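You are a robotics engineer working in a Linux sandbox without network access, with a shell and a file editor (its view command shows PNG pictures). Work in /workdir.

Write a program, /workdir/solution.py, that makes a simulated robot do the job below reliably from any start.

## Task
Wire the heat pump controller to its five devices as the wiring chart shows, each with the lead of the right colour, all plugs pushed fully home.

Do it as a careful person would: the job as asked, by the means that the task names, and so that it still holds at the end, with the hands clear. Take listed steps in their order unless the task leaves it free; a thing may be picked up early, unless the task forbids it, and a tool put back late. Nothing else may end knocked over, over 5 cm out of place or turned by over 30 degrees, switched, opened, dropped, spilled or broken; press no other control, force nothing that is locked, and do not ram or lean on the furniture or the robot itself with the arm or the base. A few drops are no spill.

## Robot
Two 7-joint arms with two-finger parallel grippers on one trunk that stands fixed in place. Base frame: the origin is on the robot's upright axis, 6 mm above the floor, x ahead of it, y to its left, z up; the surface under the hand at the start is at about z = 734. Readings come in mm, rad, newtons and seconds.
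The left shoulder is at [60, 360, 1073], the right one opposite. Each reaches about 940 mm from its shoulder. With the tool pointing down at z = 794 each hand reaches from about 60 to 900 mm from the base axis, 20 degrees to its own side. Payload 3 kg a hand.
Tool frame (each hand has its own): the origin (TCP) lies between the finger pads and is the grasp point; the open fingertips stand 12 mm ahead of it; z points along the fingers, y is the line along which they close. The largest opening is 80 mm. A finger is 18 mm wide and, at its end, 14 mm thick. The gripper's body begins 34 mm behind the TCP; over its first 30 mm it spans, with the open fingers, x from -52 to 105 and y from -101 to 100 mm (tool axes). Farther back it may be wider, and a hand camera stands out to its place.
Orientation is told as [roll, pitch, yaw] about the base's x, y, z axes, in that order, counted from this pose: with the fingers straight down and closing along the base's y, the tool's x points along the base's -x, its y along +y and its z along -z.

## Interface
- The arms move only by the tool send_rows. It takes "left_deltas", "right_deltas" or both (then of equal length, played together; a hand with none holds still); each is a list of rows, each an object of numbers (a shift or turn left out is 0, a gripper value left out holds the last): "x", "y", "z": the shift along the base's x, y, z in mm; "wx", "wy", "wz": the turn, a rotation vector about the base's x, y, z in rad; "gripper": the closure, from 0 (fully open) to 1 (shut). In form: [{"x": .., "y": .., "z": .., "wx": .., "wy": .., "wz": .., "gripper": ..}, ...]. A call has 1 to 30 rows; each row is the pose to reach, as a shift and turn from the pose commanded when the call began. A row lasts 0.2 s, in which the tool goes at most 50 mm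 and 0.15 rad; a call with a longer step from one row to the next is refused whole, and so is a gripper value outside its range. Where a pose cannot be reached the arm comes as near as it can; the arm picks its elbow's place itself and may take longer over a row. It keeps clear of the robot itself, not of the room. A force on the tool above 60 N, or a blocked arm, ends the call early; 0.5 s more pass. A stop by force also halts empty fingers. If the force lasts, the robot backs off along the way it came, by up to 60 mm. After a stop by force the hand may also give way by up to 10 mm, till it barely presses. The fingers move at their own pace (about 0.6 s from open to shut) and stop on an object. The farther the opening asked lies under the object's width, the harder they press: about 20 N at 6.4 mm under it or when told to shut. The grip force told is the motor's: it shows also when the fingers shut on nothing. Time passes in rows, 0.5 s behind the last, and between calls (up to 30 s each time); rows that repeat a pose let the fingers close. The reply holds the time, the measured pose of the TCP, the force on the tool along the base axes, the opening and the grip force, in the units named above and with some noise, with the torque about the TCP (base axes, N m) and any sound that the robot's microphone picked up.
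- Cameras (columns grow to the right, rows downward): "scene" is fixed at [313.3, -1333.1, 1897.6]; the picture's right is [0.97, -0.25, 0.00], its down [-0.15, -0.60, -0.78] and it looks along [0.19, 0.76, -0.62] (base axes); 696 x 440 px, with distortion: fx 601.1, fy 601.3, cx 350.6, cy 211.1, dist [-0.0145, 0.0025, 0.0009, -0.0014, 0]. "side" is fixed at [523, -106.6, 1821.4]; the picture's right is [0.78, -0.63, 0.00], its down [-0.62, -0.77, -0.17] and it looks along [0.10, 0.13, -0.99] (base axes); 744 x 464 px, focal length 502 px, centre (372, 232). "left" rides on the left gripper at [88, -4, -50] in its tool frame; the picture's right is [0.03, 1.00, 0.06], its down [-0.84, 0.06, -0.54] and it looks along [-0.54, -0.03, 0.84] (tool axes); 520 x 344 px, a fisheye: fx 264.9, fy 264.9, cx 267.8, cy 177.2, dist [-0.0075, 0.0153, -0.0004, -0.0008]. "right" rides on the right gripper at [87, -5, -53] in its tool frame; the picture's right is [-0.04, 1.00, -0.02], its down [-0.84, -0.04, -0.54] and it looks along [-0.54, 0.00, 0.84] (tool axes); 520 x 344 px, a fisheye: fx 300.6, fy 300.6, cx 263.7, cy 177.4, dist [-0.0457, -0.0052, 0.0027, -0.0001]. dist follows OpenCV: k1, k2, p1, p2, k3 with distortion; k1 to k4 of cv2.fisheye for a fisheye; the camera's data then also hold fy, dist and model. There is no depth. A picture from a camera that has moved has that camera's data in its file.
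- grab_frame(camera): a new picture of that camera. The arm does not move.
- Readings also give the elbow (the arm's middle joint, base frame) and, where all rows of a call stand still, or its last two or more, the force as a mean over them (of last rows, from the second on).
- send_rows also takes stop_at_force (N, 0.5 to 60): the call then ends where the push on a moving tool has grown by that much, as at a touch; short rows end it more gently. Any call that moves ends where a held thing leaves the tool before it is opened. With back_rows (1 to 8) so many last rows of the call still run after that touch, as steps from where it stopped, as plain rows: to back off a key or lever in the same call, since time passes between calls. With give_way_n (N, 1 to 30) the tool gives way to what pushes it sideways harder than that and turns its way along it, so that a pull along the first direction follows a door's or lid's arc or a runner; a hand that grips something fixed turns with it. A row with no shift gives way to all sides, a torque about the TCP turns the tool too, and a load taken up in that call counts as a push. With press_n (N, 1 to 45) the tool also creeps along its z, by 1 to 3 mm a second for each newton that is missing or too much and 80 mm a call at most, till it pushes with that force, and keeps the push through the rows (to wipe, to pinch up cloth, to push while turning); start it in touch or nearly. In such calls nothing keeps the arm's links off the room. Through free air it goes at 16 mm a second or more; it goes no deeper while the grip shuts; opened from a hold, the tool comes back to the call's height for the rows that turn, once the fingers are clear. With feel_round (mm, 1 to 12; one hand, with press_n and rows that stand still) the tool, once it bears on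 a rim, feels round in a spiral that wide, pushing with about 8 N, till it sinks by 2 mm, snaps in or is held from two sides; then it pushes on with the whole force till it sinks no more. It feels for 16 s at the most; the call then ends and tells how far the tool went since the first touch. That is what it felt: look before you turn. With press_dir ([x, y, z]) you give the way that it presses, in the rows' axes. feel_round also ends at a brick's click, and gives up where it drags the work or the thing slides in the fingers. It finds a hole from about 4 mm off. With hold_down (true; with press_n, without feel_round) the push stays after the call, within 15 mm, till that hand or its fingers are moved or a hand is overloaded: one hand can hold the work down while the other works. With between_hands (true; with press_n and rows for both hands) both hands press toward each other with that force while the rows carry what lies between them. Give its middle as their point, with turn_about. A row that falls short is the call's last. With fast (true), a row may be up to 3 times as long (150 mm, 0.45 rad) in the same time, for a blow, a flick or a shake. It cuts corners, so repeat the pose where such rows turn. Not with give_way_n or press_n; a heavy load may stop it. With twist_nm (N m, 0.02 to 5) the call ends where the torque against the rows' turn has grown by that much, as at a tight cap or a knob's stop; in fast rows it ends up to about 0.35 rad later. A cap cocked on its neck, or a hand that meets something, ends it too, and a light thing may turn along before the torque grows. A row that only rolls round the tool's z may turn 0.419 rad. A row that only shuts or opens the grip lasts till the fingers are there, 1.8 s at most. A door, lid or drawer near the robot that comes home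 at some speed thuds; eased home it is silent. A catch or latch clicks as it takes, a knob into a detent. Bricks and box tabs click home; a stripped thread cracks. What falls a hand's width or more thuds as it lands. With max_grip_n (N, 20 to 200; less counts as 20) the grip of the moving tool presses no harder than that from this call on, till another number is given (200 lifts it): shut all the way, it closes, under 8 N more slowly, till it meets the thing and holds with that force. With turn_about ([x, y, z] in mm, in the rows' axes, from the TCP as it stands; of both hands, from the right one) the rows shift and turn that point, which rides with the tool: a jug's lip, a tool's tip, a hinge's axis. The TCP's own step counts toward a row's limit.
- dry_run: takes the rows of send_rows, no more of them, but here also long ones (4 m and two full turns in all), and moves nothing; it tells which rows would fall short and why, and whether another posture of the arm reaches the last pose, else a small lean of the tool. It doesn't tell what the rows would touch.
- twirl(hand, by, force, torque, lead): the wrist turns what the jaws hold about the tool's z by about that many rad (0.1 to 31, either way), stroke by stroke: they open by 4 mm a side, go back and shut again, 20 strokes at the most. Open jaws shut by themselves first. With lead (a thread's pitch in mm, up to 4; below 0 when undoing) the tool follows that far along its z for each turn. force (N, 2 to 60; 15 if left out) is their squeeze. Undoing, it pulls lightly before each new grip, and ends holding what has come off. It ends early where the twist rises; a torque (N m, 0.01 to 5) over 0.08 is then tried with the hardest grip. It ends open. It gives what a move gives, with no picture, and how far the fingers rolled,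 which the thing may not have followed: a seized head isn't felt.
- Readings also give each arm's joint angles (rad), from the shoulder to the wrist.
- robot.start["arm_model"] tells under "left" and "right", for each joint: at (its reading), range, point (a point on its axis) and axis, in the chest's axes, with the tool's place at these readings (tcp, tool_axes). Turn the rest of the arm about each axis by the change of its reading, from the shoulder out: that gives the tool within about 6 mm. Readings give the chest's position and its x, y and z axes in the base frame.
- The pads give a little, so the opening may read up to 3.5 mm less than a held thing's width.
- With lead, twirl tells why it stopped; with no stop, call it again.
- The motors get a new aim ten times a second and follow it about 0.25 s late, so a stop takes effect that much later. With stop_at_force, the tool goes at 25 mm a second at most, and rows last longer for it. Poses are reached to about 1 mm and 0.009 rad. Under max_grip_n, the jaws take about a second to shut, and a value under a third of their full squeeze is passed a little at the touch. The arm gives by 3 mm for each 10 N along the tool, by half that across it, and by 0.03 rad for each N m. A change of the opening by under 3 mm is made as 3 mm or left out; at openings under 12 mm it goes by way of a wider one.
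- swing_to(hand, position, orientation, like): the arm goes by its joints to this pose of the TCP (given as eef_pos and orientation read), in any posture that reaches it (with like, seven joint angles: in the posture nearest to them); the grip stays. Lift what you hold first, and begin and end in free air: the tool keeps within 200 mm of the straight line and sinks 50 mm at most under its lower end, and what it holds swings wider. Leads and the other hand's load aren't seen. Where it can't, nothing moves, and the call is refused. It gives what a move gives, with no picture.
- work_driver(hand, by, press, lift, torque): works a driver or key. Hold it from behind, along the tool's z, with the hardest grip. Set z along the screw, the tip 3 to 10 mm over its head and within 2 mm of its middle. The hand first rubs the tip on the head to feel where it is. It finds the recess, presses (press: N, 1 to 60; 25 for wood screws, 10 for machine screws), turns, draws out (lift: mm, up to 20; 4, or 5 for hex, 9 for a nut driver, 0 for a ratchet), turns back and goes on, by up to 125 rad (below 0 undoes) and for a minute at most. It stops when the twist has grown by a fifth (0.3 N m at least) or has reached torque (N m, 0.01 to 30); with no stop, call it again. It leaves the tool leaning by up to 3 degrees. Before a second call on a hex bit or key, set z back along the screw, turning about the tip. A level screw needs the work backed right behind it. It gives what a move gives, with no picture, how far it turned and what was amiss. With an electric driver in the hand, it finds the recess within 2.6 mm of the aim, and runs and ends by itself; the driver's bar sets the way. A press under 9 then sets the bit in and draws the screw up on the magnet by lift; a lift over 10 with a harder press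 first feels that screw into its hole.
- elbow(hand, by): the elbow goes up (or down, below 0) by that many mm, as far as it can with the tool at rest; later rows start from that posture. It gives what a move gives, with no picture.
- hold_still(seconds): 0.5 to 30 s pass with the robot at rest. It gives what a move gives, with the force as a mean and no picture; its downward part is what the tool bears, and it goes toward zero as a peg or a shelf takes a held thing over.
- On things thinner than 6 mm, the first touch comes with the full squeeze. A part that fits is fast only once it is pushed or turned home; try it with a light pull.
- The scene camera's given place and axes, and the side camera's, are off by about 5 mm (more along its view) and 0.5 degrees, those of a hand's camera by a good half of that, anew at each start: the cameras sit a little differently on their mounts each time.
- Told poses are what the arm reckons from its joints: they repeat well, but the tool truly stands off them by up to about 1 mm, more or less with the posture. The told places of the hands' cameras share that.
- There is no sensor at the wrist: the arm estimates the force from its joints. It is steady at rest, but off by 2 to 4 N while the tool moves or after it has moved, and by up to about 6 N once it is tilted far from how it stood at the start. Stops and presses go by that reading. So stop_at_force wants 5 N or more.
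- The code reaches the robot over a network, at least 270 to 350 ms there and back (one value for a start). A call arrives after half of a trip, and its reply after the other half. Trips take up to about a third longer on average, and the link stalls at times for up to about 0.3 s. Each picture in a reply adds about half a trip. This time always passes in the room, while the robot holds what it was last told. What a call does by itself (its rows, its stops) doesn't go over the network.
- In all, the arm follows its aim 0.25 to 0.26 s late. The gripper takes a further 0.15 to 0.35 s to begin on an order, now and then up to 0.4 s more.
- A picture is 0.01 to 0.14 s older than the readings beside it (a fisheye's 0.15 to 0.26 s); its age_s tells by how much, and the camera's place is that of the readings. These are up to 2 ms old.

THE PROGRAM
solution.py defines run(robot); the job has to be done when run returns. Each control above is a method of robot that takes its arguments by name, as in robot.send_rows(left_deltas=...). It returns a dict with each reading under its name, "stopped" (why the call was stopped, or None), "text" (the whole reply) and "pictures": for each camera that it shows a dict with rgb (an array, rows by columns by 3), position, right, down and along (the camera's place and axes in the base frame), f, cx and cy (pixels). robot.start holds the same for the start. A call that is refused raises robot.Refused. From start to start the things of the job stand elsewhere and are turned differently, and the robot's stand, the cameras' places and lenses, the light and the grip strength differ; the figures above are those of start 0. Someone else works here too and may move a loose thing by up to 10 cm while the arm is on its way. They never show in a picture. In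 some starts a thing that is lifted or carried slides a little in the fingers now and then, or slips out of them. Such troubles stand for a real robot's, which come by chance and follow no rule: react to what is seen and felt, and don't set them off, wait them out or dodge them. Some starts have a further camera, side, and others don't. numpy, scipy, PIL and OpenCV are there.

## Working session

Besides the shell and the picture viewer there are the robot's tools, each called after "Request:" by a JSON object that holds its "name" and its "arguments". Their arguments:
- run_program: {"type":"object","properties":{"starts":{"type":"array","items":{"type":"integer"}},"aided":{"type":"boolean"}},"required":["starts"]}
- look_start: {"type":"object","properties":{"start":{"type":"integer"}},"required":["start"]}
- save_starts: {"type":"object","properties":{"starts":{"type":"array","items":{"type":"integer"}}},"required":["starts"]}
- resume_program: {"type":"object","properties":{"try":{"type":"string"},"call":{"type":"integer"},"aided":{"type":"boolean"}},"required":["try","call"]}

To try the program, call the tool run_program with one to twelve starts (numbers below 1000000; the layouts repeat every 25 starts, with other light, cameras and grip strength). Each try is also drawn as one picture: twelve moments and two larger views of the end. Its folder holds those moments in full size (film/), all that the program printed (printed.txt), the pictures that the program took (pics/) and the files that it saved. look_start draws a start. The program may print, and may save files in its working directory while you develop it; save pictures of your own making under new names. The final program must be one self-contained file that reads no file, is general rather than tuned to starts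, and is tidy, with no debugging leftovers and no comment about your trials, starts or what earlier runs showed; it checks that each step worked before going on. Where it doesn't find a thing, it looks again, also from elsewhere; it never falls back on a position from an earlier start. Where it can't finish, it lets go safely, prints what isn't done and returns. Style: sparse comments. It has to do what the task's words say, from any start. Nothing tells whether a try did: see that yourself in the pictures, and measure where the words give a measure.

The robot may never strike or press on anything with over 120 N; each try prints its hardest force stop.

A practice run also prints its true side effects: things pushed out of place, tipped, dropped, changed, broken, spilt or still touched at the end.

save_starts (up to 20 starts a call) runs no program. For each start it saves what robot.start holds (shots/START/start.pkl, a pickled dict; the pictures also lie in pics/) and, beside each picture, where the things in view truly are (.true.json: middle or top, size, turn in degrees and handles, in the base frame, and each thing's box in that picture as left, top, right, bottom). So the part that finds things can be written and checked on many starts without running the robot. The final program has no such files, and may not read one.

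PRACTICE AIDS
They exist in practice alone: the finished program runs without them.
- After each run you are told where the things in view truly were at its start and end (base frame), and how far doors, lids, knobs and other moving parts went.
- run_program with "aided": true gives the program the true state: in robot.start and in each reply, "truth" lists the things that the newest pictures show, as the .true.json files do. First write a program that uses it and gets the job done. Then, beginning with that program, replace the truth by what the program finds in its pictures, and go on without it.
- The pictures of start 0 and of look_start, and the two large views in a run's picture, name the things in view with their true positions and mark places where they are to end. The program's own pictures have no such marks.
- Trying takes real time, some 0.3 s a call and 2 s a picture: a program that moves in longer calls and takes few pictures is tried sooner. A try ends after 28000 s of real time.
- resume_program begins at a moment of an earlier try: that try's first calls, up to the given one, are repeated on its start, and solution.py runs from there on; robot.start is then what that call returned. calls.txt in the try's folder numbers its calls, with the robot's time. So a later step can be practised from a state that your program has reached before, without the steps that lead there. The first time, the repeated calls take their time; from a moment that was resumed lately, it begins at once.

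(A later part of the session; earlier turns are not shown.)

View /workdir/tmp/a.png

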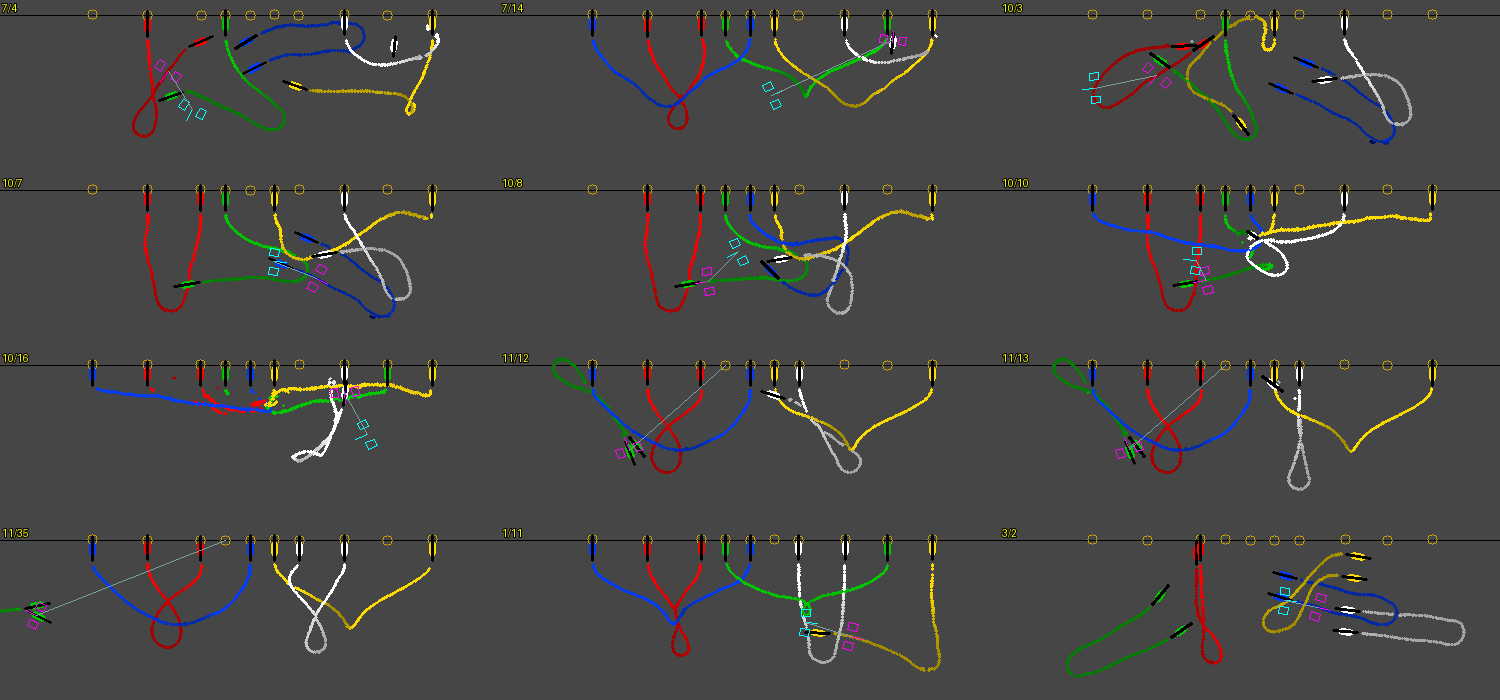

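```bash
cd /workdir && wc -l src/*.py && cat src/a_geom.py src/e_arms.py
```

```text
  117 src/a_geom.py
  184 src/b_jacks.py
   99 src/c_chart.py
  285 src/d_leads.py
  140 src/e_arms.py
  346 src/f_plan.py
  306 src/g_job.py
 1477 total
import collections
import contextlib
import copy
import functools
import itertools
import re

import cv2
import numpy as np
from scipy import ndimage
from scipy.optimize import least_squares, linear_sum_assignment
from scipy.sparse import coo_matrix
from scipy.sparse.csgraph import connected_components
from scipy.spatial import cKDTree
from scipy.spatial.transform import Rotation

HANDS = ("left", "right")
UP = np.array([0.0, 0.0, 1.0])
TOOL_DOWN = np.diag([-1.0, 1.0, -1.0])


def unit(v):
    v = np.asarray(v, float)
    return v / np.maximum(np.linalg.norm(v, axis=-1, keepdims=True), 1e-12)


def wrap(angle):
    return (angle + np.pi) % (2 * np.pi) - np.pi


def heading(v):
    return float(np.arctan2(v[1], v[0]))


def direction(yaw, rise=0.0):
    return np.array([np.cos(yaw) * np.cos(rise), np.sin(yaw) * np.cos(rise), np.sin(rise)])


def turn(rotvec):
    return Rotation.from_rotvec(rotvec).as_matrix()


def turn_between(start, end):
    return Rotation.from_matrix(end @ start.T).as_rotvec()


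def tool_axes(roll, pitch, yaw):
    return Rotation.from_euler("xyz", np.transpose([roll, pitch, yaw])).as_matrix() @ TOOL_DOWN


class View:
    """One picture with its camera model."""

    def __init__(self, picture):
        self.rgb = np.ascontiguousarray(picture["rgb"], dtype=np.uint8)
        self.height, self.width = self.rgb.shape[:2]
        self.pos = np.array(picture["position"], float)
        u, _, vt = np.linalg.svd(np.array([picture[k] for k in ("right", "down", "along")], float).T)
        self.axes = u @ vt
        self.focal = np.array([picture["f"], picture.get("fy", picture["f"])], float)
        self.centre = np.array([picture["cx"], picture["cy"]], float)
        self.fisheye = picture.get("model") == "fisheye"
        self.dist = np.array(picture.get("dist", np.zeros(5)), float)
        self.hand = self.tcp = self.tool = self.opening = self.rings = self.layers = None

    def remounted(self, mount):
        """The view with its camera shifted (mm, tool axes) and turned (mrad) on the hand."""
        view = copy.copy(self)
        view.pos, view.axes = self.pos + self.tool @ mount[:3], self.axes @ turn(mount[3:] / 1000)
        return view

    def _bend(self, theta):
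        k, t2 = self.dist, theta * theta
        return theta * (1 + t2 * (k[0] + t2 * (k[1] + t2 * (k[2] + t2 * k[3]))))

    def project(self, points):
        c = (np.asarray(points, float) - self.pos) @ self.axes
        if self.fisheye:
            r = np.maximum(np.hypot(c[..., 0], c[..., 1]), 1e-9)
            xy = c[..., :2] * (self._bend(np.minimum(np.arctan2(r, c[..., 2]), 1.5)) / r)[..., None]
        else:
            xy = c[..., :2] / np.maximum(c[..., 2:], 1e-3)
            r2 = np.minimum((xy ** 2).sum(-1, keepdims=True), 2.0)
            xy = xy * (1 + r2 * (self.dist[0] + r2 * self.dist[1]))
        return xy * self.focal + self.centre

    def rays(self, pixels):
        xy = (np.asarray(pixels, float) - self.centre) / self.focal
        r = np.maximum(np.linalg.norm(xy, axis=-1, keepdims=True), 1e-9)
        if self.fisheye:
            theta = r.copy()
            for _ in range(8):
                theta += r - self._bend(theta)
            c = np.concatenate([xy / r * np.sin(theta), np.cos(theta)], -1)
        else:
            xy = xy / (1 + r ** 2 * (self.dist[0] + r ** 2 * self.dist[1]))
            c = unit(np.concatenate([xy, np.ones_like(r)], -1))
        return c @ self.axes.T

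    def on_plane(self, pixels, point, normal=UP):
        d = self.rays(pixels)
        return self.pos + d * (((np.asarray(point) - self.pos) @ normal) / (d @ normal))[..., None]

    def sample(self, points, image=None):
        px = self.project(points).astype(np.float32)
        image = self.rgb if image is None else image
        return cv2.remap(image, px[..., 0], px[..., 1], cv2.INTER_LINEAR)


def grid(origin, right, down, xs, ys):
    return origin + np.asarray(xs)[None, :, None] * right + np.asarray(ys)[:, None, None] * down


def meet(origins, rays):
    """The point nearest to all rays."""
    across = np.eye(3) - rays[:, :, None] * rays[:, None, :]
    return np.linalg.solve(across.sum(0), np.einsum("nij,nj->i", across, origins))


# ---------------------------------------------------------------- arms

SIDE = {"left": 1, "right": -1}
FULL_OPENING = 80.0
POSE_TOLERANCE = np.repeat([1.5, 0.015], 3)


def pose(position, yaw=0.0, lean=0.0):
    """Position, roll, pitch and yaw; with a lean above 0 the fingers point forward."""
    return np.r_[position, 0.0, -lean, yaw]


def shifted(start, shift):
    return start + np.r_[shift, 0, 0, 0]


def rest_pose(hand):
    return pose([470, 480 * SIDE[hand], 1040])


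def reach(hand, poses):
    """The poses with their yaw brought into the wrist's range, and how many mm the arm has to spare."""
    poses = np.array(poses, float, ndmin=2)
    fingers = tool_axes(*poses[:, 3:].T)[:, :, 2]
    flange = poses[:, :3] - 207 * fingers - [60, 360 * SIDE[hand], 1073]
    wrist = flange - 88 * unit(flange - fingers * (flange * fingers).sum(1, keepdims=True))
    middle = np.arctan2(flange[:, 1], flange[:, 0]) - SIDE[hand] * np.pi / 4
    poses[:, 5] = middle + wrap(poses[:, 5] - middle)
    return poses, np.where(abs(poses[:, 5] - middle) < 2.76, 697 - np.linalg.norm(wrist, axis=1), -100)


def within_reach(hand, goal):
    for _ in range(40):
        if reach(hand, goal)[1][0] < 5:
            goal = shifted(goal, 5 * unit([-150, 360 * SIDE[hand] - goal[1], 0]))
    return goal


class Arms:
    """Moves the hands through absolute poses and takes pictures with their cameras."""

    def __init__(self, robot):
        self.robot = robot
        self.reply = robot.start
        self.aim = {hand: self.measured(hand, 0.0) for hand in HANDS}
        self.mounts = {hand: np.zeros(6) for hand in HANDS}
        self.sounds = []
        self.brackets = {}
        for hand in HANDS:
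            view = View(robot.grab_frame(camera=hand)["pictures"][hand])
            self.brackets[hand] = (view.axes.T @ tool_axes(*self.aim[hand][3:]),
                                   (self.aim[hand][:3] - view.pos) @ view.axes)

    def measured(self, hand, near_yaw=None):
        now = np.r_[self.reply[hand + "_eef_pos"], self.reply[hand + "_orientation"]].astype(float)
        near_yaw = self.aim[hand][5] if near_yaw is None else near_yaw
        now[5] = near_yaw + wrap(now[5] - near_yaw)
        return now

    def force(self, hand):
        return np.array(self.reply[hand + "_wrist_force"], float)

    def opening(self, hand):
        return float(self.reply[hand + "_grip_width"])

    def send(self, **arguments):
        self.reply = self.robot.send_rows(**arguments)
        self.sounds += re.findall("snap|pop", str(self.reply.get("heard")))

    def move(self, hand, *poses, **options):
        return self.move_together({hand: poses}, **options)

    def move_together(self, paths, opening=None, step=45.0, rest=1, touching=False, **options):
        """Runs each hand through its poses. Tells whether they got there unhindered."""
        tracks = {}
        for hand, poses in paths.items():
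            track, last = [], self.aim[hand]
            for goal in poses:
                change = goal - last
                count = int(max(np.linalg.norm(change[:3]) / step, np.linalg.norm(change[3:]) / 0.12)) + 1
                track += [last + change * (k + 1) / count for k in range(count)]
                last = goal
            tracks[hand] = track or [last]
        length = max(map(len, tracks.values())) + rest
        for first in range(0, length, 24):
            rows = {}
            for hand, track in tracks.items():
                part = [track[min(k, len(track) - 1)] for k in range(first, min(first + 24, length))]
                rows[hand + "_deltas"] = [self._row(self.aim[hand], goal, opening) for goal in part]
            self.send(**rows, **options)
            hindered = bool(self.reply["stopped"]) or "out of reach" in self.reply["text"]
            astray = False
            for hand, track in tracks.items():
                self.aim[hand] = track[min(first + 24, len(track)) - 1].copy()
                error = self.measured(hand) - self.aim[hand]
                close = np.linalg.norm(error[:3]) < 4.5 and np.linalg.norm(error[3:]) < 0.028
                astray |= hindered and not close
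                if hindered:
                    self.aim[hand] += error
                elif close and not touching:
                    self.aim[hand] += error * np.where(abs(error) > POSE_TOLERANCE, 1.0, 0.25)
            if self.reply["stopped"] or astray:
                return False
        return True

    def straighten(self, hand):
        """Brings an elbow that has wandered sideways back over the arm."""
        if abs(self.reply[hand + "_joint angles"][2]) > 0.55:
            rest, outward = rest_pose(hand), 0.28 * SIDE[hand]
            with contextlib.suppress(self.robot.Refused):
                self.reply = self.robot.swing_to(hand=hand, position=rest[:3].tolist(), orientation=rest[3:].tolist(),
                                                 like=[outward, -0.3, 0, 2.4, 0, 1.0, outward])
                self.aim[hand] = self.measured(hand, 0.0)
            note('  straightened', hand, self.reply[hand + "_joint angles"], self.reply["stopped"])

    def feel_for_hole(self, hand, way):
        self.send(**{hand + "_deltas": [{}] * 5}, press_n=12, press_dir=list(map(float, way)), feel_round=5)
        self.aim[hand] = self.measured(hand)

    @staticmethod
    def _row(start, goal, opening):
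        change = np.r_[goal[:3] - start[:3], turn_between(tool_axes(*start[3:]), tool_axes(*goal[3:]))]
        row = dict(zip(("x", "y", "z", "wx", "wy", "wz"), map(float, change)))
        if opening is not None:
            row["gripper"] = float(np.clip(1 - opening / FULL_OPENING, 0, 1))
        return row

    def look(self, hand):
        view = View(self.robot.grab_frame(camera=hand)["pictures"][hand])
        axes, offset = self.brackets[hand]
        view.hand, view.tool, view.tcp = hand, view.axes @ axes, view.pos + view.axes @ offset
        view.opening = self.opening(hand)
        return view.remounted(self.mounts[hand])

    def look_from(self, poses):
        paths = {hand: [within_reach(hand, goal)] for hand, goal in poses.items()}
        self.move_together(paths, opening=FULL_OPENING, rest=2)
        return [self.look(hand) for hand in poses]
```

```bash
cd /workdir && cat src/f_plan.py
```

```text
# ---------------------------------------------------------------- planning

CORD_LENGTH = 470.0
HOME_GAP = 19.7
INSERT_LEANS = (0.18, 0.26, 0.34)
HOLD_LEANS = (0.0, 0.3, -0.3, -0.55)
SIDE_ENTRIES = (20, -20, 36, -36)
BARRED = 100.0

Choice = collections.namedtuple("Choice", "pose opening point facing roomy cost")
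Grip = collections.namedtuple("Grip", "hand pose opening entry point length facing cost")
Step = collections.namedtuple("Step", "action plug grip jack target cost")


def tip_drop(lean):
    """How far the fingertips reach below the TCP."""
    return 12 * np.cos(lean) + 9 * abs(np.sin(lean))


def grip_pose(row, point, yaw, lean, floor):
    """The pose that has a point between the pads, with the fingertips at least `floor` above the table."""
    rise = max((row.table + floor + tip_drop(lean) - point[2]) * (row.gap(point) < row.depth + 20), 5.0)
    return pose(point + rise * (UP - np.tan(lean) * direction(yaw)), yaw, lean)


def hand_outline():
    """Points on the lower edges of the hand in tool axes, and how each moves along y as the jaws open."""
    points = [(x, y, z, 0) for x, z in ((21, -34), (-21, -34), (28, -80), (-28, -80)) for y in np.linspace(-101, 101, 9)]
    points += [(x, sign * y, z, 0) for x, y, z in ((-52, 17, -46), (106, 25, -38), (70, 25, -58)) for sign in (1, -1)]
    points += [(x, sign * y, z, sign / 2) for x in (-9, 9) for y, z in ((0, 12), (14, 12), (27, -24)) for sign in (1, -1)]
    return np.array(points, float)


HAND_OUTLINE = hand_outline()


def hand_distances(poses, openings, points):
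    """For each pose and point, the distance from the hand, which includes the room between the jaws."""
    x, y, z = np.moveaxis((points - poses[:, None, :3]) @ tool_axes(*poses[:, 3:].T), -1, 0).astype(np.float32)
    y, most = abs(y), np.maximum.reduce
    jaws = most([abs(x) - 9, y - openings[:, None] / 2 - 14 - np.clip(-0.6 * (z + 2), 0, 13), z - 12])
    body = most([abs(x) - 22, y - 101, z + 34])
    cameras = most([x - 107, -52 - x, y - 24, z + 38 + np.clip(0.64 * (100 - x), 0, 8)])
    return np.minimum.reduce([jaws, body, cameras])


def tangle(poses, openings, cords, caught, pinned):
    """The cost of coming down with cords between the fingertips (caught) or under them (pinned)."""
    tips = poses[:, :3] + 10 * tool_axes(*poses[:, 3:].T)[:, :, 2]
    x, y, z = np.moveaxis(cords - tips[:, None], -1, 0)
    cos, sin = np.cos(poses[:, 5:]), np.sin(poses[:, 5:])
    along, across = abs(x * cos + y * sin) - 9, abs(y * cos - x * sin) - openings[:, None] / 2
    cost = np.maximum(caught * ramp(np.maximum(along, across), 3, -1),
                      pinned * ramp(np.maximum(along, across - 14), 3, -1))
    return (cost * ramp(z, -9, -5)).max(1, initial=0)


def jaw_opening(half_width, skew):
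    """The opening that leaves a lane of this width at an angle between the jaws."""
    return 2 * (9 * np.tan(abs(skew)) + half_width / np.cos(skew))


def cheapest(steps):
    return min((step for step in steps if step.cost < BARRED), key=lambda step: step.cost, default=None)


class Planner:
    """Picks the next step: plug in what can be gripped well, or first move what cannot."""

    def __init__(self, row, wiring, scene, setbacks):
        self.row, self.wiring, self.scene, self.setbacks = row, wiring, scene, setbacks
        self.corners, self.places = row.corners(), {}

    def obstruction(self, poses, openings, plugs):
        """A cost for the devices, the table and the plugs that the hand would meet in each pose."""
        outline = HAND_OUTLINE[:, :3] + openings[:, None, None] * HAND_OUTLINE[:, 3:] * [0, 1, 0]
        outline = outline @ tool_axes(*poses[:, 3:].T).transpose(0, 2, 1) + poses[:, None, :3]
        room = np.min([self.row.clearance(outline).min(1), hand_distances(poses, openings, self.corners).min(1),
                       outline[:, HAND_OUTLINE[:, 3] == 0, 2].min(1) - self.row.table - 3], 0)
        stubs = [plug.spine(-44, -22) for plug in plugs if plug not in self.scene.loose]
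        spines = np.reshape([plug.spine() for plug in plugs] + stubs, (-1, 3))
        radii = np.r_[np.tile([3, 4, 7, 7, 7, 7, 7.7, 7, 3, 2], len(plugs)), np.tile(np.linspace(-10, 2, 10), len(stubs))]
        nearest = (hand_distances(poses, openings, spines) - radii).min(1, initial=99)
        return np.where(room < 2.5, BARRED, ramp(room, 7, 2.5)) + 12 * ramp(nearest, 3, -4) ** 2

    def cords_near(self, plug, own, points):
        """The cord points round some places, without those along `own` that belong to the plug's lead."""
        cords = [cord[cKDTree(own).query(cord)[0] > 6] if colour == plug.colour else cord
                 for colour, cord in self.scene.cords.items()]
        cords = np.concatenate(cords)
        return cords[cKDTree(np.asarray(points)[:, :2]).query(cords[:, :2])[0] < 80]

    def entries(self, plug, length, choices, plugs, cords, caught, pinned):
        """The ways into each choice of grip, as the shift to where the hand comes down and a cost.

        It may come straight down, push raised cords aside, or slide in over the pin past a plug that lies close."""
        poses, openings = choices.pose, choices.opening
        hover = 12.0 if length else 18.0
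        low = cords[:, 2] < choices.point[0, 2] + hover - 3
        there = self.obstruction(poses, openings, plugs) + tangle(poses, openings, cords, caught * low, pinned * low)
        overhead = tangle(poses, openings, cords[~low], 7, 4.5)
        yield np.zeros((len(poses), 3)), there + overhead
        for offset in SIDE_ENTRIES if overhead.any() else ():
            entry = offset * tool_axes(*poses[:, 3:].T)[:, :, 1] + hover * UP
            beside = np.c_[poses[:, :3] + entry, poses[:, 3:]]
            yield entry, (there + 0.8 + 0.02 * abs(offset) + 2 * ~choices.roomy
                          + tangle(beside, openings, cords[~low], 7, 4.5) + self.obstruction(beside, openings, plugs))
        if not length:
            entry = np.tile(42 * direction(heading(plug.axis)) + UP, (len(poses), 1))
            lane = [np.c_[poses[:, :3] + share * entry, poses[:, 3:]] for share in (0, 0.5, 1)]
            firm = [other for other in plugs if other not in self.scene.loose]
            yield entry, (1.3 + BARRED * (openings > 26) + self.obstruction(lane[-1], openings, plugs)
                          + self.obstruction(poses, openings, firm)
                          + np.max([tangle(part, openings, cords, caught, pinned) for part in lane], 0))

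    def grips(self, plug, length, choices, *surroundings):
        """The choices of grip, so far along the cord from the plug, that each hand can reach; the best first."""
        choices = Choice(*map(np.array, zip(*choices)))
        entries, costs = map(np.array, zip(*self.entries(plug, length, choices, *surroundings)))
        entries, poses = entries[costs.argmin(0), range(costs.shape[1])], choices.pose
        costs = choices.cost + costs.min(0) + self.snare(plug, length)
        for failed in self.setbacks:
            same = np.linalg.norm(choices.point - failed.grip.point, axis=1) < 15
            costs += same * np.where(abs(wrap(poses[:, 5] - failed.grip.pose[5])) < 0.2, 1.5, 0.9)
        grips = []
        for hand in HANDS:
            turned, spare = reach(hand, poses)
            spare = np.minimum(spare, reach(hand, np.c_[poses[:, :3] + entries, poses[:, 3:]])[1])
            total = costs + 0.5 * ramp(spare, 25, 0) + 0.1 * abs(turned[:, 5]) - 0.0005 * SIDE[hand] * poses[:, 1]
            grips += [Grip(hand, turned[k], choices.opening[k], entries[k], choices.point[k], length, choices.facing[k], total[k])
                      for k in np.flatnonzero((spare > 0) & (costs < BARRED))]
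        return sorted(grips, key=lambda grip: grip.cost)

    def tension(self, colour, other):
        """From 0 to 1: how taut two finished leads would be if they were hooked round each other."""
        middles = [self.row.side(self.row.jacks[list(self.wiring[name])]).mean() for name in (colour, other)]
        return ramp(np.ptp(middles) - CORD_LENGTH, -220, -110)

    def snare(self, plug, length):
        """A cost for the fastened leads that a loose plug would be hooked round if it were lifted by this grip."""
        cost = 0.0
        for colour, places in self.scene.overpasses(plug).items() if plug in self.scene.loose else ():
            beyond = places[places > length - 8] if length else places
            if len(beyond):
                ends = sum(jack in self.scene.plugged for jack in self.wiring[colour])
                passes = len(places) + sum(len(self.scene.overpasses(mate)[colour]) for mate in self.mates(plug))
                cost += 0.6 * ends ** 2 * ramp(beyond.min() - length, 70, 40)
                cost += 5 * (ends == 2) * (passes % 2) * self.tension(plug.colour, colour)
        return cost

    def body_grips(self, plug, leans, facings=(1,), asides=(0,)):
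        choices = []
        for lean, facing, skew, along, aside in itertools.product(leans, facings, np.arange(-4, 5) * 0.19, (-1, -5, 3), asides):
            yaw = heading(facing * plug.axis) + skew
            point = plug.centre + (along - 5 * abs(skew)) * plug.axis
            middle = point + aside * direction(yaw + np.pi / 2)
            cost = 2 * abs(lean) + 3 * skew ** 2 + 0.1 * abs(along + 1) + 0.12 * abs(aside) + 2 * abs(plug.rise)
            choices.append(Choice(grip_pose(self.row, middle, yaw, np.clip(lean + facing * plug.rise, -0.6, 0.5), 1.3),
                                  jaw_opening(12.2, skew), point, facing, True, cost))
        cords = self.cords_near(plug, self.scene.path(plug)[:6], [plug.centre])
        over = ramp(cords[:, 2] - plug.centre[2], -3, 3)
        return self.grips(plug, 0.0, choices, self.others(plug), cords, 1 + 6 * over, 1.4 + 3 * over)

    def cord_grips(self, plug, places):
        """For each hand, the best grip at each of these places of the cord's path."""
        path, grips = self.scene.path(plug), []
        for k in (k for k in places if k < len(path) - 2):
            along, choices = unit(path[k - 2] - path[k + 2]), []
            doubled = any(np.linalg.norm(self.scene.path(mate)[:64 - k] - path[k], axis=1).min() < 10
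                          for mate in self.mates(plug))
            for lean, facing, skew, roomy in itertools.product(HOLD_LEANS, (1, -1), np.arange(-3, 4) * 0.33, (False, True)):
                if not roomy or abs(skew) < 0.5:
                    cost = abs(lean) + 1.6 * skew ** 2 + 2.5 * along[2] ** 2 + 3 * doubled - 0.1 * roomy
                    choices.append(Choice(grip_pose(self.row, path[k], heading(facing * along) + skew, lean, -0.3),
                                          jaw_opening(12.5 if roomy else 6.5, skew), path[k], facing, roomy, cost))
            cords = self.cords_near(plug, path[max(k - 6, 0):k + 7], path[k:k + 1])
            flat = 1 if k > 3 else ramp(path[k, 2] - self.row.table, 6, 4)
            found = self.grips(plug, 20.0 + 6 * k, choices, self.scene.plugs, cords, 5, 1.5 + 3 * flat)
            for hand in HANDS:
                grips += [grip for grip in found if grip.hand == hand][:1]
        return grips

    def mates(self, plug):
        return [other for other in self.others(plug) if other.colour == plug.colour]

    def others(self, plug):
        return [other for other in self.scene.plugs if other is not plug]

    def open_jacks(self, plug):
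        return [jack for jack in self.wiring[plug.colour] if jack not in self.scene.plugged]

    def peril(self, plug):
        """From 0 to 1: how easily the plug could roll off the table."""
        return ramp(self.row.depth - self.row.gap(plug.centre), 70, 25)

    def spare_at_jack(self, hand, jack, lean):
        pressed = self.row.jacks[jack] - (HOME_GAP - 7) * self.row.normal + 7 * UP
        return reach(hand, pose(pressed, self.row.yaw, lean))[1][0]

    def harm(self, step):
        """A cost for how much a step would disturb the lead's other plug, or put loose plugs in the shade of this one."""
        row, plug, cost = self.row, step.plug, 0.0
        for mate in (mate for mate in self.mates(plug) if mate in self.scene.loose):
            if step.action == "plug_in":
                goal = row.jacks[step.jack]
                its_side = np.sign(np.cross(plug.axis, mate.centre - plug.centre)[2])
                crossed = ramp(its_side * (row.side(goal) - row.side(mate.centre)), -60, 60)
                cost += 5 * self.peril(mate) + crossed + ramp(np.linalg.norm(goal - mate.centre), 280, 450) * 2
            else:
                cost += 5 * max(self.peril(mate) - self.peril(plug), 0)
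        for other in self.scene.loose:
            if step.action == "plug_in" and other is not plug:
                aside = abs(row.side(other.centre) - row.side(row.jacks[step.jack]))
                cost += 2.5 * ramp(aside, 75, 30) * ramp(row.gap(other.centre), 170, 90)
        return cost

    def insertions(self, plug, grips):
        steps = []
        for jack, hand in itertools.product(self.open_jacks(plug), HANDS):
            if self.spare_at_jack(hand, jack, INSERT_LEANS[-1]) < 0:
                continue
            ways = []
            for grip in [grip for grip in grips if grip.hand == hand][:80]:
                lean = -grip.pose[4] - plug.rise
                spare = self.spare_at_jack(hand, jack, lean)
                twist = 2 * ramp(abs(grip.pose[5] - self.row.yaw), 2.6, 3.8) * (len(self.open_jacks(plug)) - 0.8)
                if spare > 0 and 0.15 < lean < 0.45:
                    ways.append(Step("plug_in", plug, grip, jack, None, grip.cost + twist + ramp(spare, 12, 0)))
            steps.append(cheapest(ways))
        return list(filter(None, steps))

    def place_costs(self, plug, centres, yaws):
        """How hard the plug would be to pick up and plug in from each of these places."""
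        poses = np.array([grip_pose(self.row, centre, yaw, 0.2, 1.3) for centre, yaw in zip(centres, yaws)])
        others = self.others(plug)
        cords = self.cords_near(plug, self.scene.path(plug)[:45], centres)
        openings = np.full(len(poses), 34.0)
        cost = np.minimum(self.obstruction(poses, openings, others) + tangle(poses, openings, cords, 2, 2), 6)
        things = np.concatenate([cords] + [other.spine() for other in others])
        cost += ramp(cKDTree(things[:, :2]).query(centres[:, :2])[0], 45, 10)
        gaps = self.row.gap(centres)
        cost += 2 * ramp(gaps, 115, 45) + 8 * ramp(self.row.depth - gaps, 110, 10) ** 2
        hands = [hand for hand in HANDS
                 if any(self.spare_at_jack(hand, jack, INSERT_LEANS[-1]) > 0 for jack in self.open_jacks(plug))]
        spare = np.max([reach(hand, poses)[1] for hand in hands or HANDS], 0)
        return cost + 3 * ramp(spare, 25, 0) + 0.01 * np.maximum(-spare, 0)

    def tether_costs(self, plug, points, length):
        """A cost for taking the cord, so far from the plug, to places where it pulls at the lead's other end."""
        cost = np.zeros(len(points))
        for mate in self.mates(plug):
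            slack = CORD_LENGTH - length - np.linalg.norm(points - mate.centre + 40 * mate.axis, axis=1)
            cost += ramp(slack, 120, 0) if mate in self.scene.loose else BARRED * (slack < 50)
        return cost

    def carry(self, plug, grip):
        """The best step that lays the plug down elsewhere."""
        row, length = self.row, grip.length
        sides = [row.side(plug.centre)] + [row.side(row.jacks[jack]) for jack in self.open_jacks(plug)]
        places = itertools.product(np.arange(95, row.depth - 55, 22), np.arange(max(min(sides) - 66, -400), min(max(sides) + 67, 400), 22),
                                   row.yaw + np.arange(-4, 5) * 0.5)
        centres, yaws = map(np.array, zip(*[(row.point(gap, side, 8.5), yaw) for gap, side, yaw in places]))
        points = centres - 0.95 * length * direction(yaws, 0 * yaws).T
        lean, floor = (0.0, 14) if length else (np.clip(-grip.pose[4] - grip.facing * plug.rise, -0.55, 0.36), 2.5)
        poses, spare = reach(grip.hand, [grip_pose(row, point, yaw + np.pi * (grip.facing < 0), lean, floor)
                                         for point, yaw in zip(points, yaws)])
        trail = centres - self.scene.path(plug)[:42][-1]
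        moved = np.linalg.norm(centres - plug.centre, axis=1)
        if plug not in self.places:
            self.places[plug] = self.place_costs(plug, centres, yaws)
        cost = (self.places[plug] + self.tether_costs(plug, points, length)
                + self.tether_costs(plug, centres + length * UP, length)
                + self.obstruction(poses, np.full(len(poses), 24.0), self.others(plug))
                + BARRED * (spare < 5) + 2 * ramp(row.gap(points) - row.depth, -50, 30)
                + 0.002 * moved + 3 * (moved < 30) + 0.4 * abs(wrap(yaws - np.arctan2(trail[:, 1], trail[:, 0])))
                + 0.15 * (poses[:, 5] - grip.pose[5]) ** 2)
        return Step("lay_down", plug, grip, None, poses[cost.argmin()], 1.2 + self.unwieldy(plug, grip) + cost.min())

    def unwieldy(self, plug, grip):
        """A grip's cost for carrying: far from the plug it gives little control, least of all over a wholly loose lead."""
        tried = sum(earlier.plug.colour == plug.colour and abs(earlier.grip.length - grip.length) < 20
                    for earlier in self.setbacks)
        free_ends = len(self.open_jacks(plug))
        return grip.cost + 0.01 * grip.length + 2 * free_ends ** 2 * ramp(grip.length, 105, 190) + 0.3 * tried ** 1.5

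    def steps_for(self, plug):
        steps = self.insertions(plug, self.body_grips(plug, INSERT_LEANS, asides=(0, -2.5, 2.5)))
        if min((step.cost for step in steps), default=BARRED) > 2.8:
            by_body = self.body_grips(plug, HOLD_LEANS, facings=(1, -1))
            by_cord = sorted(self.cord_grips(plug, (2, 4, *range(3, 36, 2))), key=lambda grip: self.unwieldy(plug, grip))
            for hand, (grips, count) in itertools.product(HANDS, ((by_body, 2), (by_cord, 3))):
                steps += [self.carry(plug, grip) for grip in [grip for grip in grips if grip.hand == hand][:count]]
        if min((step.cost for step in steps), default=BARRED) > 8:
            steps += [self.haul(mate) for mate in self.mates(plug) if mate not in self.scene.loose]
        return [step for step in steps if step and step.cost < BARRED]

    def haul(self, plug):
        """A step that draws in the cord of a seated plug whose mate cannot be seen or gripped."""
        row, steps = self.row, []
        for grip, sign in itertools.product(self.cord_grips(plug, range(22, 62, 2)), (1, -1)):
            point = row.point(150, row.side(plug.centre) + sign * min(0.62 * grip.length, 160), 10)
            target = grip_pose(row, point, grip.pose[5], 0.0, 18)
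            cords = self.cords_near(plug, self.scene.path(plug), [point])
            opening = np.array([20.0])
            cost = (self.obstruction(target[None], opening, self.others(plug)) + tangle(target[None], opening, cords, 2, 2))[0]
            cost += 0.03 * max(300 - grip.length, 0) + BARRED * (reach(grip.hand, target)[1][0] < 0)
            steps.append(Step("haul_in", plug, grip, None, target, 7 + grip.cost + cost))
        return cheapest(steps)

    def push(self, jack):
        """A step that takes a plug by its boot and pushes it home."""
        plug = self.scene.plugged[jack]
        point = plug.centre - (10.25 * self.row.scale + 12) * self.row.normal
        choices = [Choice(grip_pose(self.row, point, self.row.yaw, lean, 0), 20.0, point, 1, True, lean) for lean in INSERT_LEANS]
        cords = self.cords_near(plug, self.scene.path(plug)[:8], [point])
        grips = self.grips(plug, 20.0, choices, self.others(plug), cords, 2, 1)
        return cheapest([Step("push_home", plug, grip, jack, None, grip.cost) for grip in grips
                         if self.spare_at_jack(grip.hand, jack, -grip.pose[4]) > -12])

    def rank(self, step, last):
        """Plugs that may fall come first, and leads whose cord would cover other plugs come late."""
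        row, colour, free_ends = self.row, step.plug.colour, len(self.open_jacks(step.plug))
        span, covered = row.side(row.jacks[list(self.wiring[colour])]), 0.0
        for other in self.scene.loose:
            if other.colour != colour and span.min() - 40 < row.side(other.centre) < span.max() + 40:
                hooked = 5 * self.tension(colour, other.colour) * ramp(row.gap(other.centre), 230, 150)
                covered += 0.3 + ramp(row.gap(other.centre), 190, 70) + hooked / max(free_ends, 1) ** 3
        urgency = 4 * self.peril(step.plug) * free_ends ** 2
        if step.action == "push_home":
            urgency = 20
        elif step.action == "haul_in":
            urgency = 12 if row.gap(self.scene.path(step.plug)[-1]) > row.depth - 15 and not self.mates(step.plug) else 0
        if last and last.plug.colour == colour:
            urgency += 4 if last.jack is None and step.jack is not None else 1
        tried = sum(failed.plug.colour == colour for failed in self.setbacks)
        return 0.7 * step.cost + 0.5 * self.harm(step) + covered - urgency + 0.4 * tried

    def next_step(self, unseated, last):
        steps = [self.push(jack) for jack in unseated]
        steps += [self.haul(plug) for plug in self.scene.plugged.values() if not self.mates(plug)]
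        for plug in self.scene.loose:
            steps.append(min(self.steps_for(plug), key=lambda step: step.cost + 0.5 * self.harm(step), default=None))
        note('options', ' '.join('%s%s%s%.1f/%.1f' % (s.plug.colour[0], s.action[0].upper(), ('%d:' % s.grip.length) * bool(s.grip.length), s.cost, self.rank(s, last)) for s in steps if s))
        return min(filter(None, steps), key=lambda step: self.rank(step, last), default=None)
```

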